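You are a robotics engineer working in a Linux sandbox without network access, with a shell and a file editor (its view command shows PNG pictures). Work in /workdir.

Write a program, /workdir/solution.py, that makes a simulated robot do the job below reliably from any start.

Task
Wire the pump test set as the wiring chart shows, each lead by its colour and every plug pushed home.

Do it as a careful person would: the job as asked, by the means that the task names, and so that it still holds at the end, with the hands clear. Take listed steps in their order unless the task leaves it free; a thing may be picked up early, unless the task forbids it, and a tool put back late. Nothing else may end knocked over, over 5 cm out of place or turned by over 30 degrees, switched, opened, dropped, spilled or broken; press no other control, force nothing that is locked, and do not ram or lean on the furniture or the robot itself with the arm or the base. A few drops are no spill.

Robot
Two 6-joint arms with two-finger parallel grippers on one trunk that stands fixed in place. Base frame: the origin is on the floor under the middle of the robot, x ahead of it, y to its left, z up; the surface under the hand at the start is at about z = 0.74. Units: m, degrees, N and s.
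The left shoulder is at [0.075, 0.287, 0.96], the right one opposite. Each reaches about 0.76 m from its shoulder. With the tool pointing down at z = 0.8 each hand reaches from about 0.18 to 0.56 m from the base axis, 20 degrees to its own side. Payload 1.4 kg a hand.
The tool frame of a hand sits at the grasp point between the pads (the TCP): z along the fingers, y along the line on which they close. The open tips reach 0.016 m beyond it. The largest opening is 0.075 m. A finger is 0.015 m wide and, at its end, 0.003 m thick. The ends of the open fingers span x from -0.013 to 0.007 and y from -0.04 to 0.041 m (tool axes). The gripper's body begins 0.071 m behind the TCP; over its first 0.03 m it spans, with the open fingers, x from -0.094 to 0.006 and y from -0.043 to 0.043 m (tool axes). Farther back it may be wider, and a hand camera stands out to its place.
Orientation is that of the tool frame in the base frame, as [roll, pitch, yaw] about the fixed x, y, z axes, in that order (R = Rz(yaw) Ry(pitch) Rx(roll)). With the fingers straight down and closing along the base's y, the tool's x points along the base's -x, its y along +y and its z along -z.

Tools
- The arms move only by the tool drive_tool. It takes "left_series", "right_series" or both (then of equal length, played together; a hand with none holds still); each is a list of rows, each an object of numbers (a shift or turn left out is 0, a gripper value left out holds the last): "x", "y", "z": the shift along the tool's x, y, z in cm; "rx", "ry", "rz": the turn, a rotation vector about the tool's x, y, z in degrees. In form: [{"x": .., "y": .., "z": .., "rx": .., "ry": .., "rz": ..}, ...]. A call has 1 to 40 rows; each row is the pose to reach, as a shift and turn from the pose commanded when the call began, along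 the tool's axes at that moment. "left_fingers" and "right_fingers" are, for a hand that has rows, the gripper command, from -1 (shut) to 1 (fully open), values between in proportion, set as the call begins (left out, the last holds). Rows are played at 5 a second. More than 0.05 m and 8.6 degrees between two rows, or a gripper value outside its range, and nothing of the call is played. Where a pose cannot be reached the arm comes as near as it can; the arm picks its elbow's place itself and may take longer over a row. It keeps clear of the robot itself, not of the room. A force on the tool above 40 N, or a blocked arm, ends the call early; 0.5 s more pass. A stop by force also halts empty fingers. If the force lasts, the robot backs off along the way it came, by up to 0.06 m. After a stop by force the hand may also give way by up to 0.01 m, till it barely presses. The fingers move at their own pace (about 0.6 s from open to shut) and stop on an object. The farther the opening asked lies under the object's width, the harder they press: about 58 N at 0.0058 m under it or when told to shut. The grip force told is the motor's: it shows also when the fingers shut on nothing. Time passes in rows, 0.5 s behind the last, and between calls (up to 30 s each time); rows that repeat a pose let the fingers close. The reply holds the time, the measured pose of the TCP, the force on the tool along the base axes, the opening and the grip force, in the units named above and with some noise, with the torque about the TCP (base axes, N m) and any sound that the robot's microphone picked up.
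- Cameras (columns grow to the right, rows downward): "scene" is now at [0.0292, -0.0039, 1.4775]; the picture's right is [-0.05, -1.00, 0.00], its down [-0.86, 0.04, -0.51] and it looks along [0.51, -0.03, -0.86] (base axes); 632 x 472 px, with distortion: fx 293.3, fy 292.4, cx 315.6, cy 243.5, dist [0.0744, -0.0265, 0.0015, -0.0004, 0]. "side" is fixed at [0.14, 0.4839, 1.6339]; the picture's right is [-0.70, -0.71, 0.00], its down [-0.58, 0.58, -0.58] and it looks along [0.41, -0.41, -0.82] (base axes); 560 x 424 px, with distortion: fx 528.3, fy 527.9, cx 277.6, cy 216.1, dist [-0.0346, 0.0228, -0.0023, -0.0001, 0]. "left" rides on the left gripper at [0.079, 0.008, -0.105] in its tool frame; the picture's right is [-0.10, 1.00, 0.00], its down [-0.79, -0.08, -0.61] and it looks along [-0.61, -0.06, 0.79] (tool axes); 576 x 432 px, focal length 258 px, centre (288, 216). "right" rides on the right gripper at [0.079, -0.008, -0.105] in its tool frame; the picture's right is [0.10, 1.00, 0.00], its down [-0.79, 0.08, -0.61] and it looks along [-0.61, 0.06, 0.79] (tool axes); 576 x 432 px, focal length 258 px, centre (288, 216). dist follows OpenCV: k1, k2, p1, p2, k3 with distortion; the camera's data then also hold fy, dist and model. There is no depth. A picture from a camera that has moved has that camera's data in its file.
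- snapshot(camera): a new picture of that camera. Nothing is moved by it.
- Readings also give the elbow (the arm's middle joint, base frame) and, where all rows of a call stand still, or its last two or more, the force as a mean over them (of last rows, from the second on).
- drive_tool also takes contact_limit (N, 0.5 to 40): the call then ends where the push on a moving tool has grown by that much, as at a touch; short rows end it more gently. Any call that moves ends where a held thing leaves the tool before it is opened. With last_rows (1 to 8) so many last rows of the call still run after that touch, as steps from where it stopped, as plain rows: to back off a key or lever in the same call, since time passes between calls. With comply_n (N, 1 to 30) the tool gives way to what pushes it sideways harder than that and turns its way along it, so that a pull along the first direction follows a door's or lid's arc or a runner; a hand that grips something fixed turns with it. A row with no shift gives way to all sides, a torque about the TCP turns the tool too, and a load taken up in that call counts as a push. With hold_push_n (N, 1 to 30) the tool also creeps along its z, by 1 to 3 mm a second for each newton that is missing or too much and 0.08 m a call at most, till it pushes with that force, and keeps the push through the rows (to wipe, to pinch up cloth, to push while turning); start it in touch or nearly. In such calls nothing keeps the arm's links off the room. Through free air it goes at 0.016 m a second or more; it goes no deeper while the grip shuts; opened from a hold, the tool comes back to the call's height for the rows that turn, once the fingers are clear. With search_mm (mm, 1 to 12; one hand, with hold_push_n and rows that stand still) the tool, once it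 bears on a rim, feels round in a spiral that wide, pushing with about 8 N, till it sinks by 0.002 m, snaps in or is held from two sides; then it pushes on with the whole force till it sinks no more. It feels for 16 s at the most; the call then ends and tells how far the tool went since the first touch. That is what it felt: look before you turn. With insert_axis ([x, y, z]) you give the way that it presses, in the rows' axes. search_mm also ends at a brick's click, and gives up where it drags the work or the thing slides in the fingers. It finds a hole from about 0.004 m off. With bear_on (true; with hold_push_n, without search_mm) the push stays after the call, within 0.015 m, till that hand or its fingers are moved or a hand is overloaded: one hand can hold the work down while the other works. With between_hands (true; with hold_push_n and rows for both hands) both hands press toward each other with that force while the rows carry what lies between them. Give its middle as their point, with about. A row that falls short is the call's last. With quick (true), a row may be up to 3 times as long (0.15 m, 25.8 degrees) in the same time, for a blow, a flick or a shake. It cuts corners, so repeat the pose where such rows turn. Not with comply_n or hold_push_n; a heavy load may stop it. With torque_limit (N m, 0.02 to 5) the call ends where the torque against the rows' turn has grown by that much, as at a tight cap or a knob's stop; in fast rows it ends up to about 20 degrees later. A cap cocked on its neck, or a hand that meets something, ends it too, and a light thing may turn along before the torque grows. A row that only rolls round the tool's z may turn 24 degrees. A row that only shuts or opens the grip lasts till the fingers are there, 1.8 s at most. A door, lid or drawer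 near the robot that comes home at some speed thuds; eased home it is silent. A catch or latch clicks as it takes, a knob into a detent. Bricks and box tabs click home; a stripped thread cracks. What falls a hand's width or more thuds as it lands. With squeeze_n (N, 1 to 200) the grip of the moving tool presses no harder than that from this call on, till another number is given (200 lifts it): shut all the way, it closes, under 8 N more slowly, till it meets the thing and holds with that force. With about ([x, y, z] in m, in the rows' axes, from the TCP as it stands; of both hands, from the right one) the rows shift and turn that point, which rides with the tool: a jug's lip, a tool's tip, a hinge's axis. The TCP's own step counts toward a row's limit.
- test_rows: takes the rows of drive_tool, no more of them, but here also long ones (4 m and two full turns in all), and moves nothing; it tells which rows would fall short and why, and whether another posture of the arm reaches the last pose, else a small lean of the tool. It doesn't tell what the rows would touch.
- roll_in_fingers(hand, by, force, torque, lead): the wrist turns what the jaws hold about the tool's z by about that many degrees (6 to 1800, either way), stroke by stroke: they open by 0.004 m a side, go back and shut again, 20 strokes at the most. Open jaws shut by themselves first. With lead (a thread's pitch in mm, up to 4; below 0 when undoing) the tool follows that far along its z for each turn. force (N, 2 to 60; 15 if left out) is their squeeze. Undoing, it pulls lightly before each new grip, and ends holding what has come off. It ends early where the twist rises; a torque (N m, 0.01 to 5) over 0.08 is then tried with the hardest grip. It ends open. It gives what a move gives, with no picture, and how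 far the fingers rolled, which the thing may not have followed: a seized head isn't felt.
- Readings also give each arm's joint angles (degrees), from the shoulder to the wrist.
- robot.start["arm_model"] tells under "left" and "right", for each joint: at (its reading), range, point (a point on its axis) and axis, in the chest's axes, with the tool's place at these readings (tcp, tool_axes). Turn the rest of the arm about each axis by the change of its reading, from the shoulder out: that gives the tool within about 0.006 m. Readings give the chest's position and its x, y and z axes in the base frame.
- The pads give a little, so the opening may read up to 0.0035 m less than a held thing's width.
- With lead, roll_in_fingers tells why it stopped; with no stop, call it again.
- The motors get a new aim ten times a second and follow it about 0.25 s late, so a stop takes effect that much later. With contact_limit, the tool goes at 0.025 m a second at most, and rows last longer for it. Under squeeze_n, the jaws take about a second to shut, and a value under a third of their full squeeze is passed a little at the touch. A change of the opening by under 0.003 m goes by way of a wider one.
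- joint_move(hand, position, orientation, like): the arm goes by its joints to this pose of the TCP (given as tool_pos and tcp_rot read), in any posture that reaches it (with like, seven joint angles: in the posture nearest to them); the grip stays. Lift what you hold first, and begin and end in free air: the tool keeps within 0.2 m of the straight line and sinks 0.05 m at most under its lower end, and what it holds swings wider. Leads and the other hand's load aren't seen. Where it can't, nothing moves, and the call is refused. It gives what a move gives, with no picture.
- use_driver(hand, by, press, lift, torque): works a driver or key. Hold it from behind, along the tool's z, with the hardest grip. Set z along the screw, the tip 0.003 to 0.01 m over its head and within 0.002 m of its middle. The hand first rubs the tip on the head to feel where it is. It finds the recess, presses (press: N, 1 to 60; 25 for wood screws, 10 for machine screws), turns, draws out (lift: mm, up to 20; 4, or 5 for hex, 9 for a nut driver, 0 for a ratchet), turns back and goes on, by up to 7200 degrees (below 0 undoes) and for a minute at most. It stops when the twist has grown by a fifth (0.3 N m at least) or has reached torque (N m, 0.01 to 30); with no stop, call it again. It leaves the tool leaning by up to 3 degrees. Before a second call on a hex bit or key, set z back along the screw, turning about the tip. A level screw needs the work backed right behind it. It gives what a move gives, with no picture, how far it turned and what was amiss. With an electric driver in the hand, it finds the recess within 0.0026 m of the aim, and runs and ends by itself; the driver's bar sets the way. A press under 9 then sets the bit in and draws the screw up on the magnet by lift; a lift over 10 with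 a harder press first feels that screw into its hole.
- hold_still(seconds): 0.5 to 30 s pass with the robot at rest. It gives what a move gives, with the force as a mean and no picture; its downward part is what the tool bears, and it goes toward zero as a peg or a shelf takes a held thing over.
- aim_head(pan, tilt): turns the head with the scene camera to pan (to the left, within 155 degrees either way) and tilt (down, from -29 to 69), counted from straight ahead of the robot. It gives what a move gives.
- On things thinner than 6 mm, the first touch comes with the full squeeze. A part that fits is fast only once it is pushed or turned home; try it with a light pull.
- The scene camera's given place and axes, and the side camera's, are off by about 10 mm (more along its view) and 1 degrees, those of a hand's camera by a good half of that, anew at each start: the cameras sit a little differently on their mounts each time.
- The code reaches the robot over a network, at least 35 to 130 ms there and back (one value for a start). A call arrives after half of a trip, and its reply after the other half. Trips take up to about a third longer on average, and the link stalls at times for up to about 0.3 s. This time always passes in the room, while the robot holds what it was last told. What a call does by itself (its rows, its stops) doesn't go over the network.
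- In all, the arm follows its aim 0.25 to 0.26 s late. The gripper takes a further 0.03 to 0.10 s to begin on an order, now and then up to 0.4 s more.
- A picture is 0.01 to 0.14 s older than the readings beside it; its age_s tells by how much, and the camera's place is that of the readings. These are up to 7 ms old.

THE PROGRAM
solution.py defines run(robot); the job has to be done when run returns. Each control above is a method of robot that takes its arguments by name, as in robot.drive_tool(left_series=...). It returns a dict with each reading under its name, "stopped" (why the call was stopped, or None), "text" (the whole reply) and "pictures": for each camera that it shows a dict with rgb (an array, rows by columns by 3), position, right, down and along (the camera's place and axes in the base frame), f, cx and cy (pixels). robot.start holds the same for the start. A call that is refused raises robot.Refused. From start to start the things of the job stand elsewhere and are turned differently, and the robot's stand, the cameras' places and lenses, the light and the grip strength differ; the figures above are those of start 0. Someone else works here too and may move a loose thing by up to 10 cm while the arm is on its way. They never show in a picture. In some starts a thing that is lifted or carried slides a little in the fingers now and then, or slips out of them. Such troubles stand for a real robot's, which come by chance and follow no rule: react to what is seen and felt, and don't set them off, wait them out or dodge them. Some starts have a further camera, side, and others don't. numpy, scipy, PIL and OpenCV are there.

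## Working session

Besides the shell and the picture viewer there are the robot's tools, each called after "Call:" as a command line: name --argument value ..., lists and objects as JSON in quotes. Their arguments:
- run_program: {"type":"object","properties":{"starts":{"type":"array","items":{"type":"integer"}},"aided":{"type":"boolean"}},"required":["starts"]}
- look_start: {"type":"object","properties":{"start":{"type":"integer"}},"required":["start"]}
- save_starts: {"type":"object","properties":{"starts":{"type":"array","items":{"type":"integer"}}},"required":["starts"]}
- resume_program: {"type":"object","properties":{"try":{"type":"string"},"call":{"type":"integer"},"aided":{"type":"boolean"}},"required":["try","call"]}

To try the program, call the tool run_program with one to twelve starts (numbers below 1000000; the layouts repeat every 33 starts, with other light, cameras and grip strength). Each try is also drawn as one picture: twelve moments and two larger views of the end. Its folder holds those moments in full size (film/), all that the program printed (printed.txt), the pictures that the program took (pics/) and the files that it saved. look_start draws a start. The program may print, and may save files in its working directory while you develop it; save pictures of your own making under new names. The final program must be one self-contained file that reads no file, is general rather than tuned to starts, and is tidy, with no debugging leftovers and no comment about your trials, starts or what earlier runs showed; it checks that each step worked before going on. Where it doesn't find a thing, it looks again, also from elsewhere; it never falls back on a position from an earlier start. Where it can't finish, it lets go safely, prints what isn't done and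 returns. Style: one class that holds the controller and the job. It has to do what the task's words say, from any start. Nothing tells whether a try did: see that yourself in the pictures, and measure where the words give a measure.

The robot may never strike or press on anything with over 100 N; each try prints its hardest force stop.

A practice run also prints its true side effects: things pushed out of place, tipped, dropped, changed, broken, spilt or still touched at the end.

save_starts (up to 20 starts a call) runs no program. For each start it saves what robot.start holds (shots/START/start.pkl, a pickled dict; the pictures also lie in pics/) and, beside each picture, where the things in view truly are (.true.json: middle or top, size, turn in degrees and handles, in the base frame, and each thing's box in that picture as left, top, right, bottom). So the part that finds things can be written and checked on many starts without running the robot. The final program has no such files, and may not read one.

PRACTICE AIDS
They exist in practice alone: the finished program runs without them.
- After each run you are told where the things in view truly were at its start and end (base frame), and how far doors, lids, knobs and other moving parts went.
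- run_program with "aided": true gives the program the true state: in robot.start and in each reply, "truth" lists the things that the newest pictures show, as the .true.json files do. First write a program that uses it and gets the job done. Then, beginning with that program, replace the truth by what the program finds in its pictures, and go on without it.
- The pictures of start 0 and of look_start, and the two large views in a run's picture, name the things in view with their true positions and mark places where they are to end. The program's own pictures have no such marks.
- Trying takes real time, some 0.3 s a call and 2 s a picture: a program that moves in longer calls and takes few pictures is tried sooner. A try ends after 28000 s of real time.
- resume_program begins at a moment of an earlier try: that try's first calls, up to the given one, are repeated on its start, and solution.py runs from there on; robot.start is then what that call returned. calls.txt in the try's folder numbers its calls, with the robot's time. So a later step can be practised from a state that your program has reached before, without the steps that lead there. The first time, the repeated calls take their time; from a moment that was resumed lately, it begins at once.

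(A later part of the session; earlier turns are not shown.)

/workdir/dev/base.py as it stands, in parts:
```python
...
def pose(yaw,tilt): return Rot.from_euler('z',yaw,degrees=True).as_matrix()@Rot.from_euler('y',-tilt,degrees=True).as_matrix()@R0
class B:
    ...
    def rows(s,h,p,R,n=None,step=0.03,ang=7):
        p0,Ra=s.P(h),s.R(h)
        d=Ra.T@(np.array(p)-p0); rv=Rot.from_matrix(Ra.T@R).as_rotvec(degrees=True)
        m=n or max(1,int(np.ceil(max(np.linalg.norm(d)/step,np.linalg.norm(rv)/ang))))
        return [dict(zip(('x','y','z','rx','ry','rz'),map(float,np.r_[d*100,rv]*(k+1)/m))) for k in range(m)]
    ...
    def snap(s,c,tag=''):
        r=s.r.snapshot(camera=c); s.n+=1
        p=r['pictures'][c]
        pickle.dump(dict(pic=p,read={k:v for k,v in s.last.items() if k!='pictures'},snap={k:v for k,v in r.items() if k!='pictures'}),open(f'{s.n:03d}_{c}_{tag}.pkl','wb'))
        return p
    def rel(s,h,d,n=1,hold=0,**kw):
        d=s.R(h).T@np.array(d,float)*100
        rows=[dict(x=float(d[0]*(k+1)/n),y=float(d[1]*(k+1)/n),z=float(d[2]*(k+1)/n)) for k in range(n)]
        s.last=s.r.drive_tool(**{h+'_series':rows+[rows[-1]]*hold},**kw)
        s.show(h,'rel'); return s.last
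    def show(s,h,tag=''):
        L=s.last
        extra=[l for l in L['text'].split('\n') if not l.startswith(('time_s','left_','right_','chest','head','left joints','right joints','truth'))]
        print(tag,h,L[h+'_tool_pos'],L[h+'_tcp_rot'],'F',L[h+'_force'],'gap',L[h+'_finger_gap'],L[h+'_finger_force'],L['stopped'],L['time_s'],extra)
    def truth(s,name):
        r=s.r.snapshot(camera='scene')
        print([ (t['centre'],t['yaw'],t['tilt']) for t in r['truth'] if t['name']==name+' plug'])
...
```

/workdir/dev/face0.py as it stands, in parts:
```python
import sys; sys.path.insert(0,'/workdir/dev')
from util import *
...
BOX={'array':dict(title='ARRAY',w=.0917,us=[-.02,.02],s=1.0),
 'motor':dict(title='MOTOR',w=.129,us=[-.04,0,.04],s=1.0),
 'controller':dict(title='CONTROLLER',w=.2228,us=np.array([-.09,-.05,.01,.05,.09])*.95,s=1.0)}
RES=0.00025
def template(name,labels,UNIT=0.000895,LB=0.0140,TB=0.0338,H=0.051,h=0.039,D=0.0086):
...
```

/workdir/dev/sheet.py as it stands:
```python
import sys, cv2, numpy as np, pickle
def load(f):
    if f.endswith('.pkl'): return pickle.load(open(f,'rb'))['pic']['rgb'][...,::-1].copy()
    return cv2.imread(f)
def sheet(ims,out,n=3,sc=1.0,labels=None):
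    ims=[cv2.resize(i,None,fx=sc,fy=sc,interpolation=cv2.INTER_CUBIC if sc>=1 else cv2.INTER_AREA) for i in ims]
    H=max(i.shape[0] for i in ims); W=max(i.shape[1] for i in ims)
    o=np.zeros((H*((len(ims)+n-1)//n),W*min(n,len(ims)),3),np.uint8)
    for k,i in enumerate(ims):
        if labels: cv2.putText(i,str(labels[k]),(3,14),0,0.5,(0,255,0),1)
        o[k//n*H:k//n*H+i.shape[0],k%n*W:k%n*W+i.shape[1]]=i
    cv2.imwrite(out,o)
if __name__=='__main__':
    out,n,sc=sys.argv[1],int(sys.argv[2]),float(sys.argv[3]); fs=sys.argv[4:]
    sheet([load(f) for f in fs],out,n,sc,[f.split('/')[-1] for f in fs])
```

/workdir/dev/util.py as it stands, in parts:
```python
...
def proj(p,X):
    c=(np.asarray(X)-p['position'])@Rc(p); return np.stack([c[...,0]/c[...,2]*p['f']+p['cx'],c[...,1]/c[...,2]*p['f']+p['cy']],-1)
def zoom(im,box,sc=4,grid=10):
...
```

```bash
cd /workdir; cat > dev/track0.py <<'E'
import sys; sys.path.insert(0,'/workdir/dev')
from util import *
import face0
from face0 import template, RES, BOX
from scipy.ndimage import gaussian_filter
def model(name,labels,H=0.051,h=0.039,**kw):
    ink=template(name,labels,H=H,h=h,**kw); W=BOX[name]['w']
    g=gaussian_filter(ink.astype(np.float32)/255,1.5); gy,gx=np.gradient(g)
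    P=[];N=[]
    for c in cv2.findContours((g>0.5).astype(np.uint8),cv2.RETR_LIST,cv2.CHAIN_APPROX_NONE)[0]:
        x,y=c[::5,0].T; n=np.c_[gx[y,x],gy[y,x]]; m=np.linalg.norm(n,axis=1)[:,None]; n/=m
        q=np.c_[x,y]-n*(g[y,x][:,None]-.5)/m
        P.append(np.c_[(q[:,0]+.5)*RES-W/2,H-(q[:,1]+.5)*RES]); N.append(n*[1,-1])
    P=np.vstack(P);N=np.vstack(N)
    return P,N
def sample(im,uv):
    uv=uv.astype(np.float32); sh=uv.shape[:-1]
    return cv2.remap(im,uv[...,0].reshape(sh[0],-1),uv[...,1].reshape(sh[0],-1),cv2.INTER_CUBIC,borderMode=cv2.BORDER_REPLICATE).reshape(sh+im.shape[2:])
RB=np.array([[0,-1,0],[0,0,1],[-1,0,0.]]).T
def track(p,R,t,P,N,prior=(0.1,0.02),radii=(5,4,3,2,2,1.5,1.5,1.5),mask=None):
    L=np.log(cv2.cvtColor(p['rgb'],cv2.COLOR_RGB2GRAY).astype(np.float32)+5)
    R0,t0=R,t
    for rad in radii:
        X=P@R[:,:2].T; uv=proj(p,X+t)
        tan=proj(p,X+t+1e-4*np.c_[-N[:,1],N[:,0]]@R[:,:2].T)-uv
        n=np.c_[tan[:,1],-tan[:,0]]; n/=np.linalg.norm(n,axis=1)[:,None]
        n*=np.sign(np.sum(n*(proj(p,X+t+1e-4*N@R[:,:2].T)-uv),1))[:,None]
        s=np.arange(-rad-1,rad+1.01,0.25)
        prof=sample(L,uv[:,None]+s[None,:,None]*n[:,None])
        d=prof[:,:-6]-prof[:,6:]; sc=s[3:-3]
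        k=np.argmax(d*(1-0.3*(sc/rad)**2),1); i=np.arange(len(k)); 
        ok=(k>0)&(k<len(sc)-1); k=np.clip(k,1,len(sc)-2)
        a,b,c=d[i,k-1],d[i,k],d[i,k+1]
        off=sc[k]+0.25*np.clip(0.5*(a-c)/np.minimum(a-2*b+c,-1e-6),-2,2)
        ok&=(b>0.08)&(uv[:,0]>3)&(uv[:,0]<572)&(uv[:,1]>3)&(uv[:,1]<428)
        if mask is not None: ok&=sample(mask,uv[:,None])[:,0]<0.5
        J=np.stack([np.sum((proj(p,X+t+1e-5*(np.cross(e,X) if j<3 else e))-uv)*n,1)/1e-5 for j,e in enumerate(np.r_[np.eye(3),np.eye(3)])],1)
        W=np.diag(np.repeat(1/np.array(prior)**2,3)); e0=np.r_[Rot.from_matrix(R0@R.T).as_rotvec(),t0-t]
        dx=np.zeros(6)
        for it in range(4):
            r=off-J@dx; w=ok/(1+(r/(0.3*rad))**2)**2
            A=J.T@(w[:,None]*J)+W
            dx=np.linalg.solve(A,J.T@(w*off)+W@e0)
        R=Rot.from_rotvec(dx[:3]).as_matrix()@R; t=t+dx[3:]
    good=ok&(np.abs(r)<0.8)
    return R,t,dict(frac=good.mean(),rms=np.sqrt(np.mean(r[good]**2)),r=r,good=good,uv=uv,cov=np.linalg.inv(A),n=n)
def coarse(p,R,t,name,labels,span=0.025):
    T=cv2.resize(template(name,labels),None,fx=.25,fy=.25,interpolation=cv2.INTER_AREA).astype(np.float32)[:66]
    W=BOX[name]['w']; m=int(span*1000)
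    U,V=np.meshgrid((np.arange(-m,T.shape[1]+m)+.5)*.001-W/2,0.051-(np.arange(-m,T.shape[0]+m)+.5)*.001)
    L=np.log(cv2.cvtColor(p['rgb'],cv2.COLOR_RGB2GRAY).astype(np.float32)+5)
    best=(-1,)
    for dz in np.arange(-.02,.021,.01):
        I=sample(L,proj(p,t+dz*R[:,2]+U[...,None]*R[:,0]+V[...,None]*R[:,1]))
        I=np.clip(cv2.morphologyEx(I,cv2.MORPH_BLACKHAT,np.ones((21,21))),0,0.4)
        S=cv2.matchTemplate(I,cv2.GaussianBlur(T,(0,0),1),cv2.TM_CCOEFF_NORMED); _,v,_,l=cv2.minMaxLoc(S)
        if v>best[0]: best=(v,t+dz*R[:,2]+(l[0]-m)*.001*R[:,0]-(l[1]-m)*.001*R[:,1])
    return best
E
cat > dev/a2.py <<'E'
from track0 import *
import glob
P,N=model('array',['+','_'])
out=[]
for f in sorted(glob.glob('/workdir/runs/010_start0/*.pkl')):
    D=pickle.load(open(f,'rb')); p=D['pic']
    v,t=coarse(p,RB,np.array([0.513,0.268,0.793]),'array',['+','_'])
    R,t,i=track(p,RB,t,P,N)
    out.append(np.r_[t*1000,Rot.from_matrix(R@RB.T).as_rotvec(degrees=True)])
    print(f[-14:],round(v,2),np.round(p['position']*1000,1),np.round(out[-1],1),round(i['frac'],2),round(i['rms'],2))
print(np.std(out,0),np.sqrt(np.diag(i['cov']))*0.3*np.r_[[57]*3,[1000]*3])
im=zoom(p['rgb'][...,::-1],(180,60,400,280),4)
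for (x,y),g in zip(i['uv'],i['good']): cv2.circle(im,(int((x-180+.5)*4),int((y-60+.5)*4)),1,(0,255,0) if g else (0,0,255),-1)
cv2.imwrite('/workdir/v/a.png',im)
E
cd dev; python3 a2.py
```

```text
/001_left_.pkl 0.75 [324.7 277.5 902.6] [512.9 269.3 793.2  -0.8  -1.    1.2] 0.69 0.35
002_left_4.pkl 0.75 [329.4 277.3 901.1] [512.  268.8 793.2  -0.8  -1.    1.3] 0.71 0.37
003_left_7.pkl 0.76 [335.5 277.2 900.7] [512.7 268.9 792.9  -0.6  -0.8   1.3] 0.71 0.36
004_left_9.pkl 0.74 [332.6 277.1 898.8] [512.4 268.5 792.8  -0.7  -0.6   1.2] 0.68 0.36
05_left_12.pkl 0.76 [326.4 277.4 899. ] [512.3 268.1 793.1  -0.6  -0.6   1.2] 0.69 0.36
06_left_14.pkl 0.75 [324.4 277.3 899.9] [512.  267.8 793.3  -0.6  -0.8   1. ] 0.69 0.33
07_left_17.pkl 0.73 [316.7 277.6 899. ] [511.3 267.5 793.4  -0.8  -0.5   0.8] 0.69 0.34
08_left_19.pkl 0.76 [317.6 277.4 899.5] [511.4 267.3 793.4  -0.7  -0.9   1.1] 0.69 0.35
09_left_22.pkl 0.76 [325.4 276.8 900.3] [512.  267.3 793.2  -0.6  -0.8   1.1] 0.7 0.36
10_left_24.pkl 0.76 [325.9 276.5 902.3] [512.  267.1 793.4  -0.6  -1.    1.3] 0.69 0.36
11_left_27.pkl 0.77 [324.6 277.3 907.5] [512.3 268.  793.7  -0.8  -0.8   0.9] 0.71 0.34
12_left_29.pkl 0.76 [325.4 277.3 907.1] [512.3 268.1 793.7  -0.7  -1.1   1.2] 0.72 0.35
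13_left_32.pkl 0.76 [326.  277.2 902.1] [512.3 268.2 793.1  -0.5  -0.8   1.1] 0.71 0.36
14_left_34.pkl 0.75 [327.1 277.1 898.8] [512.  268.2 793.   -0.7  -0.7   1.3] 0.7 0.36
15_left_37.pkl 0.77 [326.5 276.9 892.9] [511.3 268.  792.9  -0.8  -0.9   1.1] 0.69 0.35
16_left_39.pkl 0.74 [324.9 276.9 893.5] [511.6 267.8 793.1  -0.7  -0.7   1. ] 0.69 0.35
17_left_42.pkl 0.76 [324.7 277.3 898.4] [512.  268.3 793.3  -0.7  -0.7   1.4] 0.67 0.33
18_left_44.pkl 0.75 [325.1 279.8 900. ] [512.  269.3 793.5  -0.8  -0.8   1.3] 0.68 0.34
19_left_47.pkl 0.76 [324.8 285.7 899.6] [511.8 269.9 793.4  -0.7  -0.8   1.4] 0.65 0.35
20_left_49.pkl 0.75 [324.8 284.  899.7] [511.7 267.9 793.6  -0.7  -1.    1.3] 0.64 0.35
21_left_52.pkl 0.75 [324.9 277.7 900.5] [511.9 267.4 793.5  -0.7  -0.8   1.2] 0.68 0.34
22_left_54.pkl 0.75 [324.6 272.9 900.3] [511.9 267.2 793.1  -0.7  -0.6   1.1] 0.73 0.37
23_left_57.pkl 0.73 [324.3 268.  900.3] [511.8 266.7 793.   -0.7  -0.7   0.8] 0.72 0.35
24_left_59.pkl 0.74 [324.4 269.9 900.7] [511.8 268.8 793.4  -0.7  -0.9   1.2] 0.74 0.38
25_left_62.pkl 0.77 [325.1 275.5 900.5] [512.2 269.  793.2  -0.7  -0.8   1.7] 0.7 0.36
26_left_63.pkl 0.73 [329.9 272.1 887.4] [511.8 266.9 792.5  -0.5  -0.7   1.1] 0.69 0.36
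27_left_65.pkl 0.76 [332.7 268.5 914. ] [509.3 266.6 795.5   0.1  -3.    2.5] 0.76 0.34
28_left_67.pkl 0.76 [331.  281.8 905.6] [512.6 267.5 793.5  -0.6  -0.9   0.9] 0.72 0.35
29_left_69.pkl 0.75 [329.3 274.2 902.1] [512.  267.1 792.6  -0.6  -0.7   1.2] 0.71 0.37
30_left_71.pkl 0.7 [324.  281.9 891. ] [511.7 268.6 793.4  -0.7  -1.2   1.1] 0.6 0.32
31_left_73.pkl 0.75 [330.8 285.6 905.4] [512.2 270.3 793.   -0.7  -0.9   1.3] 0.63 0.36
32_left_75.pkl 0.76 [330.3 295.7 887.4] [511.5 270.1 793.1  -0.6  -1.1   1.5] 0.63 0.33
33_left_77.pkl 0.76 [326.6 271.5 908. ] [512.5 266.9 793.6  -0.5  -0.6   1.2] 0.77 0.37
34_left_79.pkl 0.78 [333.5 276.5 916.1] [509.2 268.9 795.7   0.   -3.    2.4] 0.74 0.34
35_left_81.pkl 0.72 [314.7 267.9 898.2] [511.  267.1 794.   -0.6  -1.1   1.2] 0.73 0.38
36_left_83.pkl 0.73 [335.4 268.2 898.3] [512.2 266.4 792.   -0.6  -0.5   1. ] 0.73 0.36
37_left_85.pkl 0.76 [337.3 263.9 908.2] [512.6 267.5 793.8  -0.6  -1.2   1.7] 0.8 0.38
38_left_87.pkl 0.65 [321.  295.4 894.9] [511.6 270.2 793.5  -0.7  -1.2   1.4] 0.59 0.34
39_left_89.pkl 0.76 [333.8 266.  899. ] [512.5 267.6 792.   -0.7  -0.6   1.3] 0.73 0.36
40_left_91.pkl 0.75 [338.9 276.8 897.3] [512.8 269.3 792.5  -0.8  -0.7   1.1] 0.68 0.35
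[0.7361 1.0259 0.6736 0.1727 0.5053 0.3366] [0.0744 0.1856 0.2208 0.1686 0.0393 0.0937]
```

View /workdir/v/a.png

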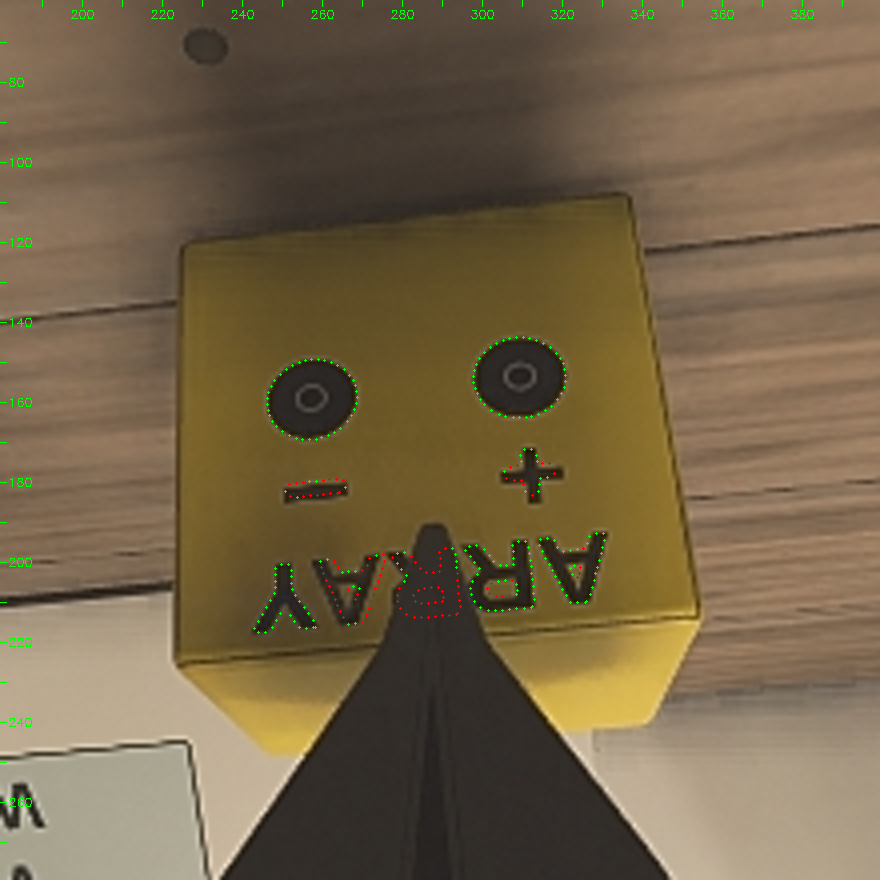

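```bash
cd /workdir; cat >> dev/base.py <<'E'
    def fine(s,h,p,R,tol=0.0008,n=6):
        for k in range(n):
            e=np.linalg.norm(s.P(h)-p)
            if e<tol: break
            s.last=s.r.drive_tool(**{h+'_series':s.rows(h,p,R,n=2)})
        s.show(h,f'fine{k}')
E
cat dev/base.py > solution.py; cat >> solution.py <<'E'
def run(robot):
    b=B(robot); h='left'
    b.fine(h,np.array([0.469,0.286,0.8005]),pose(3,36)); b.snap(h); b.truth('red')
    ax=b.R(h).T@np.array([1,0.02,0])
    b.last=robot.drive_tool(left_series=[{}]*10,hold_push_n=12,search_mm=5,insert_axis=[float(a) for a in ax]); b.show(h); b.snap(h); b.truth('red')
    b.last=robot.drive_tool(left_series=[{}]*10,hold_push_n=12,insert_axis=[float(a) for a in ax]); b.show(h); b.snap(h); b.truth('red')
E
```

```text
(no output)
```

Call:
resume_program --try "runs/008_start0" --call 38 --aided true

```text
start 0: the program ran to its end; ended at 52 s after 11 calls; force stops 0; side effects: ts red lead a is still touched; picture: runs/011_start0/film.png
truly, at the start (base frame, m): blue patch lead middle [0.295, -0.019, 0.743]; blue plug middle [0.296, 0.209, 0.746], turned 0.0 degrees; blue plug middle [0.295, -0.247, 0.746], turned 0.0 degrees; red patch lead middle [0.35, 0.039, 0.743]; red plug middle [0.356, 0.267, 0.746], turned -1.0 degrees; red plug middle [0.344, -0.189, 0.746], turned -1.0 degrees; yellow patch lead middle [0.371, -0.074, 0.743]; yellow plug middle [0.375, 0.153, 0.746], turned -1.0 degrees; yellow plug middle [0.367, -0.302, 0.746], turned -1.0 degrees; black patch lead middle [0.407, 0.067, 0.743]; black plug middle [0.42, 0.295, 0.746], turned -3.0 degrees; black plug middle [0.394, -0.16, 0.746], turned -3.0 degrees; brown patch lead middle [0.457, -0.117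, 0.743]; brown plug middle [0.475, 0.11, 0.746], turned -4.0 degrees; brown plug middle [0.439, -0.344, 0.746], turned -4.0 degrees
truly, at the end (base frame, m): blue patch lead middle [0.295, -0.019, 0.743]; blue plug middle [0.296, 0.209, 0.746], turned 0.0 degrees; blue plug middle [0.295, -0.247, 0.746], turned 0.0 degrees; red patch lead middle [0.345, 0.147, 0.766]; red plug middle [0.471, 0.278, 0.782], turned -121.0 degrees; red plug middle [0.329, -0.067, 0.746], turned -177.0 degrees; yellow patch lead middle [0.371, -0.074, 0.743]; yellow plug middle [0.375, 0.153, 0.746], turned -1.0 degrees; yellow plug middle [0.367, -0.302, 0.746], turned -1.0 degrees; black patch lead middle [0.407, 0.067, 0.743]; black plug middle [0.42, 0.295, 0.746], turned -3.0 degrees; black plug middle [0.394, -0.16, 0.746], turned -3.0 degrees; brown patch lead middle [0.457, -0.117, 0.743]; brown plug middle [0.475, 0.11, 0.746], turned -4.0 degrees; brown plug middle [0.439, -0.344, 0.746], turned -4.0 degrees; scrap tray middle [0.475, 0.51, 0.752], turned -90.0 degrees
fine3 left [0.4692, 0.2855, 0.801] [-180.0, 35.9, -176.9] F [-0.4, -0.1, -1.7] gap 0.0116 58.0 None 29.7 []
[([0.477, 0.287, 0.787], -90.0, 89), ([0.335, -0.067, 0.746], 2.0, 90)]
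 left [0.4726, 0.2825, 0.794] [-173.1, 18.7, -175.8] F [-16.5, -5.6, 5.2] gap 0.0115 58.0 None 49.4 ['the left tool went since the first touch: [-0.0063, -0.0067, 0.0058]']
[([0.473, 0.278, 0.78], -119.0, 71), ([0.33, -0.067, 0.747], -177.0, 90)]
 left [0.4709, 0.2822, 0.7953] [-173.1, 16.4, -175.8] F [-22.4, -5.5, 6.9] gap 0.0115 58.1 None 52.1 []
[([0.471, 0.278, 0.782], -121.0, 69), ([0.329, -0.067, 0.746], -177.0, 90)]
```

```bash
cd /workdir; python3 - <<'E'
import sys; sys.path.insert(0,'dev')
from util import *
from sheet import *
import glob
F=sorted(glob.glob('runs/011_start0/*.pkl'))
ims=[zoom(load(f),(220,150,340,270),5) for f in F[:2]]
sheet(ims,'v/a.png',4)
E
cat dev/base.py > solution.py; cat >> solution.py <<'E'
def run(robot):
    b=B(robot); h='left'
    for k in range(12):
        b.rel('left',[0.002,0,0],1,1); b.truth('red')
        if k%2==1: b.snap('left','step')
        if b.last['left_force'][0]<-15: break
E
tail -12 runs/011_start0/calls.txt
```

```text
38 26.8 s snapshot
39 27.8 s drive_tool
40 28.8 s drive_tool
41 29.7 s drive_tool
42 29.8 s snapshot
43 29.9 s snapshot
44 49.4 s drive_tool
45 49.5 s snapshot
46 49.5 s snapshot
47 52.1 s drive_tool
48 52.1 s snapshot
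49 52.2 s snapshot
```

View /workdir/v/a.png

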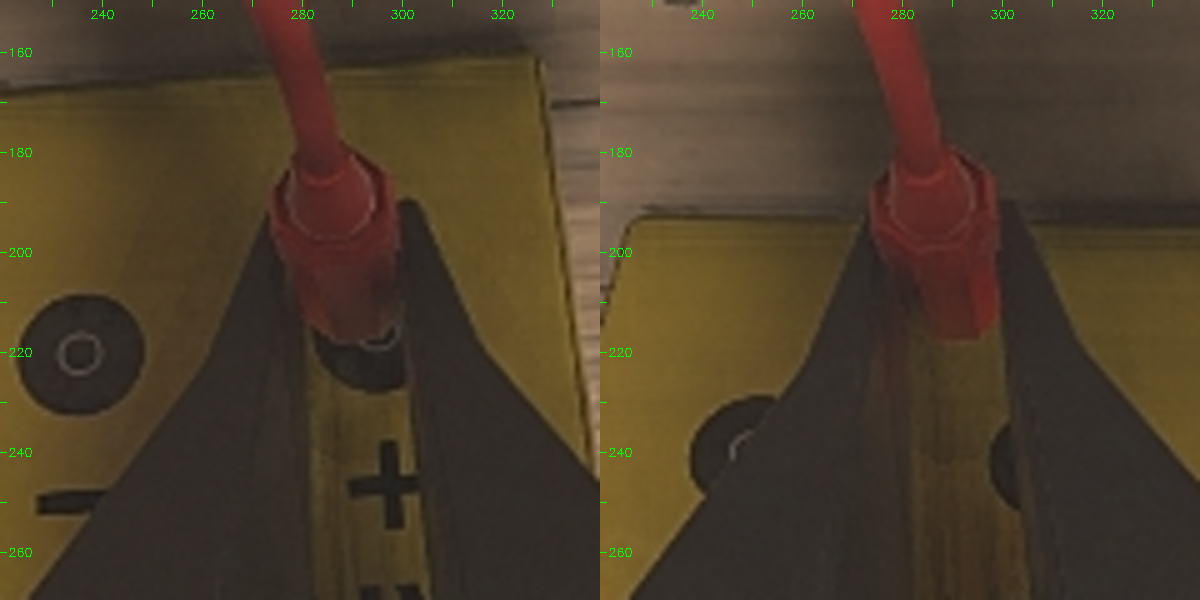

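Call:
resume_program --try "runs/011_start0" --call 43 --aided true

```text
start 0: the program ran to its end; ended at 42 s after 30 calls; force stops 0; side effects: ts red lead a is still touched; picture: runs/012_start0/film.png
truly, at the start (base frame, m): blue patch lead middle [0.295, -0.019, 0.743]; blue plug middle [0.296, 0.209, 0.746], turned 0.0 degrees; blue plug middle [0.295, -0.247, 0.746], turned 0.0 degrees; red patch lead middle [0.35, 0.039, 0.743]; red plug middle [0.356, 0.267, 0.746], turned -1.0 degrees; red plug middle [0.344, -0.189, 0.746], turned -1.0 degrees; yellow patch lead middle [0.371, -0.074, 0.743]; yellow plug middle [0.375, 0.153, 0.746], turned -1.0 degrees; yellow plug middle [0.367, -0.302, 0.746], turned -1.0 degrees; black patch lead middle [0.407, 0.067, 0.743]; black plug middle [0.42, 0.295, 0.746], turned -3.0 degrees; black plug middle [0.394, -0.16, 0.746], turned -3.0 degrees; brown patch lead middle [0.457, -0.117, 0.743]; brown plug middle [0.475, 0.11, 0.746], turned -4.0 degrees; brown plug middle [0.439, -0.344, 0.746], turned -4.0 degrees
truly, at the end (base frame, m): blue patch lead middle [0.295, -0.019, 0.743]; blue plug middle [0.296, 0.209, 0.746], turned 0.0 degrees; blue plug middle [0.295, -0.247, 0.746], turned 0.0 degrees; red patch lead middle [0.352, 0.149, 0.757]; red plug middle [0.482, 0.289, 0.785], turned -99.0 degrees; red plug middle [0.335, -0.067, 0.746], turned 3.0 degrees; yellow patch lead middle [0.371, -0.074, 0.743]; yellow plug middle [0.375, 0.153, 0.746], turned -1.0 degrees; yellow plug middle [0.367, -0.302, 0.746], turned -1.0 degrees; black patch lead middle [0.407, 0.067, 0.743]; black plug middle [0.42, 0.295, 0.746], turned -3.0 degrees; black plug middle [0.394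, -0.16, 0.746], turned -3.0 degrees; brown patch lead middle [0.457, -0.117, 0.743]; brown plug middle [0.475, 0.11, 0.746], turned -4.0 degrees; brown plug middle [0.439, -0.344, 0.746], turned -4.0 degrees; scrap tray middle [0.475, 0.51, 0.752], turned -90.0 degrees
rel left [0.4728, 0.2852, 0.8035] [-180.0, 36.4, -176.9] F [-2.1, -0.3, -0.7] gap 0.0116 58.0 None 30.9 []
[([0.48, 0.287, 0.79], -89.0, 89), ([0.335, -0.067, 0.746], 2.0, 90)]
rel left [0.4739, 0.2853, 0.8035] [180.0, 36.2, -176.9] F [-2.2, -0.3, -0.3] gap 0.0116 58.1 None 31.9 []
[([0.481, 0.287, 0.79], -89.0, 89), ([0.335, -0.067, 0.746], 3.0, 90)]
rel left [0.4741, 0.2853, 0.8024] [180.0, 36.0, -176.9] F [-1.9, 1.2, 0.2] gap 0.0116 58.5 None 33.0 []
[([0.481, 0.287, 0.789], -90.0, 89), ([0.335, -0.067, 0.746], 3.0, 90)]
rel left [0.4743, 0.2865, 0.8005] [179.9, 35.4, -177.0] F [-2.8, -1.1, 2.1] gap 0.0116 58.0 None 34.0 []
[([0.481, 0.287, 0.787], -91.0, 88), ([0.335, -0.067, 0.746], 3.0, 90)]
rel left [0.4744, 0.2861, 0.8009] [179.8, 35.2, -177.1] F [-3.7, -0.5, 0.4] gap 0.0116 57.4 None 35.1 []
[([0.481, 0.287, 0.787], -92.0, 88), ([0.335, -0.067, 0.746], 3.0, 90)]
rel left [0.4745, 0.2866, 0.8] [179.7, 34.8, -177.1] F [-4.0, 0.5, 0.5] gap 0.0116 58.3 None 36.1 []
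[([0.481, 0.287, 0.786], -93.0, 88), ([0.335, -0.067, 0.746], 3.0, 90)]
rel left [0.4746, 0.2865, 0.7997] [179.7, 34.5, -177.2] F [-3.2, -0.6, 2.1] gap 0.0116 57.6 None 37.1 []
[([0.481, 0.287, 0.786], -94.0, 87), ([0.335, -0.067, 0.746], 3.0, 90)]
rel left [0.4749, 0.2868, 0.7995] [179.6, 34.1, -177.2] F [-3.7, 0.1, 1.4] gap 0.0116 57.7 None 38.1 []
[([0.482, 0.288, 0.785], -95.0, 87), ([0.335, -0.067, 0.746], 3.0, 90)]
rel left [0.4754, 0.2876, 0.7988] [179.7, 33.8, -177.4] F [-4.3, 0.2, 1.7] gap 0.0116 57.8 None 39.2 []
[([0.482, 0.288, 0.785], -96.0, 87), ([0.335, -0.067, 0.746], 3.0, 90)]
rel left [0.4756, 0.2877, 0.7988] [179.6, 33.4, -177.4] F [-5.2, 0.1, 3.7] gap 0.0116 57.7 None 40.2 []
[([0.482, 0.288, 0.785], -96.0, 86), ([0.335, -0.067, 0.746], 3.0, 90)]
rel left [0.4757, 0.2877, 0.7991] [179.6, 33.0, -177.4] F [-6.5, 0.2, 3.5] gap 0.0116 58.6 None 41.3 []
[([0.482, 0.289, 0.785], -97.0, 86), ([0.335, -0.067, 0.746], 3.0, 90)]
rel left [0.4762, 0.2872, 0.7992] [179.5, 32.4, -177.5] F [-7.7, 0.7, 4.1] gap 0.0116 57.6 None 42.3 []
[([0.482, 0.289, 0.785], -99.0, 85), ([0.335, -0.067, 0.746], 3.0, 90)]
```

```bash
cd /workdir; ls; ls dev runs v | head -120; cat dev/base.py; cat dev/kin.py; cat dev/util.py; cat solution.py | tail -60
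```

```text
dev
pics
runs
shots
solution.py
start0
v
dev:
a1.py
a2.py
base.py
face0.py
kin.py
m1.py
sheet.py
track0.py
util.py

runs:
004_start4
005_start0
006_start0
007_start0
008_start0
009_start0
010_start0
011_start0
012_start0

v:
a.png
b.png
c.png
right.png
scene.png
side.png
side2.png
import numpy as np, cv2, pickle, time
from scipy.spatial.transform import Rotation as Rot
R0=np.diag([-1.,1,-1])
def pose(yaw,tilt): return Rot.from_euler('z',yaw,degrees=True).as_matrix()@Rot.from_euler('y',-tilt,degrees=True).as_matrix()@R0
class B:
    def __init__(s,robot):
        s.r=robot; s.last=robot.start; s.n=0; s.log=[]
    def P(s,h): return np.array(s.last[h+'_tool_pos'])
    def R(s,h): return Rot.from_euler('xyz',s.last[h+'_tcp_rot'],degrees=True).as_matrix()
    def rows(s,h,p,R,n=None,step=0.03,ang=7):
        p0,Ra=s.P(h),s.R(h)
        d=Ra.T@(np.array(p)-p0); rv=Rot.from_matrix(Ra.T@R).as_rotvec(degrees=True)
        m=n or max(1,int(np.ceil(max(np.linalg.norm(d)/step,np.linalg.norm(rv)/ang))))
        return [dict(zip(('x','y','z','rx','ry','rz'),map(float,np.r_[d*100,rv]*(k+1)/m))) for k in range(m)]
    def go(s,h,p,R,step=0.03,**kw):
        s.last=s.r.drive_tool(**{h+'_series':s.rows(h,p,R,step=step)},**kw)
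        print('go',h,np.round(p,4),'->',s.P(h),s.last[h+'_tcp_rot'],s.last[h+'_force'],s.last[h+'_finger_gap'],s.last['stopped'],list(s.last.get('pictures',{})),s.last['time_s'])
        return s.last
    def snap(s,c,tag=''):
        r=s.r.snapshot(camera=c); s.n+=1
        p=r['pictures'][c]
        pickle.dump(dict(pic=p,read={k:v for k,v in s.last.items() if k!='pictures'},snap={k:v for k,v in r.items() if k!='pictures'}),open(f'{s.n:03d}_{c}_{tag}.pkl','wb'))
        return p
    def rel(s,h,d,n=1,hold=0,**kw):
        d=s.R(h).T@np.array(d,float)*100
        rows=[dict(x=float(d[0]*(k+1)/n),y=float(d[1]*(k+1)/n),z=float(d[2]*(k+1)/n)) for k in range(n)]
        s.last=s.r.drive_tool(**{h+'_series':rows+[rows[-1]]*hold},**kw)
        s.show(h,'rel'); return s.last
    def show(s,h,tag=''):
        L=s.last
        extra=[l for l in L['text'].split('\n') if not l.startswith(('time_s','left_','right_','chest','head','left joints','right joints','truth'))]
        print(tag,h,L[h+'_tool_pos'],L[h+'_tcp_rot'],'F',L[h+'_force'],'gap',L[h+'_finger_gap'],L[h+'_finger_force'],L['stopped'],L['time_s'],extra)
    def truth(s,name):
        r=s.r.snapshot(camera='scene')
        print([ (t['centre'],t['yaw'],t['tilt']) for t in r['truth'] if t['name']==name+' plug'])
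    def rec(s,h,d,rv=(0,0,0),n=1,hold=0,**kw):
        """step in tool axes, logged"""
        v=np.r_[np.array(d,float)*100,rv]
        rows=[dict(zip(('x','y','z','rx','ry','rz'),map(float,v*(k+1)/n))) for k in range(n)]
        s.last=s.r.drive_tool(**{h+'_series':rows+[rows[-1]]*hold},**kw)
        s.log.append((h,v,n,hold,{k:x for k,x in s.last.items() if k not in('pictures','truth')}))
        pickle.dump(s.log,open('log.pickle','wb'))
    def fine(s,h,p,R,tol=0.0008,n=6):
        for k in range(n):
            e=np.linalg.norm(s.P(h)-p)
            if e<tol: break
            s.last=s.r.drive_tool(**{h+'_series':s.rows(h,p,R,n=2)})
        s.show(h,f'fine{k}')
import numpy as np, pickle
from scipy.spatial.transform import Rotation as Rot
def rotv(v): return Rot.from_rotvec(v).as_matrix()
class Arm:
    def __init__(s, m, chest=(0,0,0.96)):
        keep=[i for i,a in enumerate(m['axis']) if np.linalg.norm(a)>0.5]
        s.at=np.radians(np.array(m['at'])[keep]); s.rng=np.radians(np.array(m['range'])[keep])
        s.pt=np.array(m['point'])[keep]+chest; s.ax=np.array(m['axis'])[keep]; s.ax/=np.linalg.norm(s.ax,axis=1)[:,None]
        s.tcp=np.array(m['tcp'])+chest; s.R=Rot.from_matrix(np.array(m['tool_axes']).T).as_matrix()
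    def fk(s,q):
        R=np.eye(3); t=np.zeros(3); P=[];A=[]
        for i in range(6):
            P.append(R@s.pt[i]+t); A.append(R@s.ax[i])
            Ri=rotv(s.ax[i]*(q[i]-s.at[i])); t=t+R@(s.pt[i]-Ri@s.pt[i]); R=R@Ri
        return R@s.tcp+t, R@s.R, np.array(P), np.array(A)
    def ik(s,p,R,q=None,n=40):
        q=s.at.copy() if q is None else q.copy()
        for _ in range(n):
            pp,RR,P,A=s.fk(q)
            e=np.r_[p-pp,0.2*Rot.from_matrix(R@RR.T).as_rotvec()]
            if np.linalg.norm(e)<1e-4: break
            J=np.vstack([np.cross(A,pp-P).T,0.2*A.T])
            d=np.linalg.solve(J.T@J+1e-4*np.eye(6),J.T@e)
            d*=min(1,0.4/np.abs(d).max())
            q=q+d
        return q,np.linalg.norm(e),np.degrees(np.min(np.minimum(q-s.rng[:,0],s.rng[:,1]-q)))
R0=np.diag([-1.,1,-1])
def pose(yaw,tilt): return Rot.from_euler('z',yaw,degrees=True).as_matrix()@Rot.from_euler('y',-tilt,degrees=True).as_matrix()@R0
import sys, pickle, numpy as np, cv2
from scipy.spatial.transform import Rotation as Rot
np.set_printoptions(precision=4,suppress=True,linewidth=160)
def pic(f): return pickle.load(open(f,'rb'))['pic']
def Rc(p): return np.array([p['right'],p['down'],p['along']]).T
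def ray(p,uv):
    d=Rc(p)@np.array([(uv[0]-p['cx'])/p['f'],(uv[1]-p['cy'])/p['f'],1]); return d/np.linalg.norm(d)
def tri(obs):
    A=np.zeros((3,3));b=np.zeros(3)
    for p,uv in obs:
        d=ray(p,uv);M=np.eye(3)-np.outer(d,d);A+=M;b+=M@p['position']
    X=np.linalg.solve(A,b); return X,[np.round(proj(p,X)-uv,1) for p,uv in obs]
def proj(p,X):
    c=(np.asarray(X)-p['position'])@Rc(p); return np.stack([c[...,0]/c[...,2]*p['f']+p['cx'],c[...,1]/c[...,2]*p['f']+p['cy']],-1)
def zoom(im,box,sc=4,grid=10):
    x0,y0,x1,y1=box
    z=cv2.resize(im[y0:y1,x0:x1],None,fx=sc,fy=sc,interpolation=cv2.INTER_CUBIC)
    for x in range((x0//grid+1)*grid,x1,grid):
        X=int((x-x0+.5)*sc); cv2.line(z,(X,0),(X,6),(0,255,0),1)
        if x%(2*grid)==0: cv2.putText(z,str(x),(X-12,18),0,0.4,(0,255,0),1)
    for y in range((y0//grid+1)*grid,y1,grid):
        Y=int((y-y0+.5)*sc); cv2.line(z,(0,Y),(6,Y),(0,255,0),1)
        if y%(2*grid)==0: cv2.putText(z,str(y),(8,Y+4),0,0.4,(0,255,0),1)
    return z
import numpy as np, cv2, pickle, time
from scipy.spatial.transform import Rotation as Rot
R0=np.diag([-1.,1,-1])
def pose(yaw,tilt): return Rot.from_euler('z',yaw,degrees=True).as_matrix()@Rot.from_euler('y',-tilt,degrees=True).as_matrix()@R0
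class B:
    def __init__(s,robot):
        s.r=robot; s.last=robot.start; s.n=0; s.log=[]
    def P(s,h): return np.array(s.last[h+'_tool_pos'])
    def R(s,h): return Rot.from_euler('xyz',s.last[h+'_tcp_rot'],degrees=True).as_matrix()
    def rows(s,h,p,R,n=None,step=0.03,ang=7):
        p0,Ra=s.P(h),s.R(h)
        d=Ra.T@(np.array(p)-p0); rv=Rot.from_matrix(Ra.T@R).as_rotvec(degrees=True)
        m=n or max(1,int(np.ceil(max(np.linalg.norm(d)/step,np.linalg.norm(rv)/ang))))
        return [dict(zip(('x','y','z','rx','ry','rz'),map(float,np.r_[d*100,rv]*(k+1)/m))) for k in range(m)]
    def go(s,h,p,R,step=0.03,**kw):
        s.last=s.r.drive_tool(**{h+'_series':s.rows(h,p,R,step=step)},**kw)
        print('go',h,np.round(p,4),'->',s.P(h),s.last[h+'_tcp_rot'],s.last[h+'_force'],s.last[h+'_finger_gap'],s.last['stopped'],list(s.last.get('pictures',{})),s.last['time_s'])
        return s.last
    def snap(s,c,tag=''):
        r=s.r.snapshot(camera=c); s.n+=1
        p=r['pictures'][c]
        pickle.dump(dict(pic=p,read={k:v for k,v in s.last.items() if k!='pictures'},snap={k:v for k,v in r.items() if k!='pictures'}),open(f'{s.n:03d}_{c}_{tag}.pkl','wb'))
        return p
    def rel(s,h,d,n=1,hold=0,**kw):
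        d=s.R(h).T@np.array(d,float)*100
        rows=[dict(x=float(d[0]*(k+1)/n),y=float(d[1]*(k+1)/n),z=float(d[2]*(k+1)/n)) for k in range(n)]
        s.last=s.r.drive_tool(**{h+'_series':rows+[rows[-1]]*hold},**kw)
        s.show(h,'rel'); return s.last
    def show(s,h,tag=''):
        L=s.last
        extra=[l for l in L['text'].split('\n') if not l.startswith(('time_s','left_','right_','chest','head','left joints','right joints','truth'))]
        print(tag,h,L[h+'_tool_pos'],L[h+'_tcp_rot'],'F',L[h+'_force'],'gap',L[h+'_finger_gap'],L[h+'_finger_force'],L['stopped'],L['time_s'],extra)
    def truth(s,name):
        r=s.r.snapshot(camera='scene')
        print([ (t['centre'],t['yaw'],t['tilt']) for t in r['truth'] if t['name']==name+' plug'])
    def rec(s,h,d,rv=(0,0,0),n=1,hold=0,**kw):
        """step in tool axes, logged"""
        v=np.r_[np.array(d,float)*100,rv]
        rows=[dict(zip(('x','y','z','rx','ry','rz'),map(float,v*(k+1)/n))) for k in range(n)]
        s.last=s.r.drive_tool(**{h+'_series':rows+[rows[-1]]*hold},**kw)
        s.log.append((h,v,n,hold,{k:x for k,x in s.last.items() if k not in('pictures','truth')}))
        pickle.dump(s.log,open('log.pickle','wb'))
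    def fine(s,h,p,R,tol=0.0008,n=6):
        for k in range(n):
            e=np.linalg.norm(s.P(h)-p)
            if e<tol: break
            s.last=s.r.drive_tool(**{h+'_series':s.rows(h,p,R,n=2)})
        s.show(h,f'fine{k}')
def run(robot):
    b=B(robot); h='left'
    for k in range(12):
        b.rel('left',[0.002,0,0],1,1); b.truth('red')
        if k%2==1: b.snap('left','step')
        if b.last['left_force'][0]<-15: break
```

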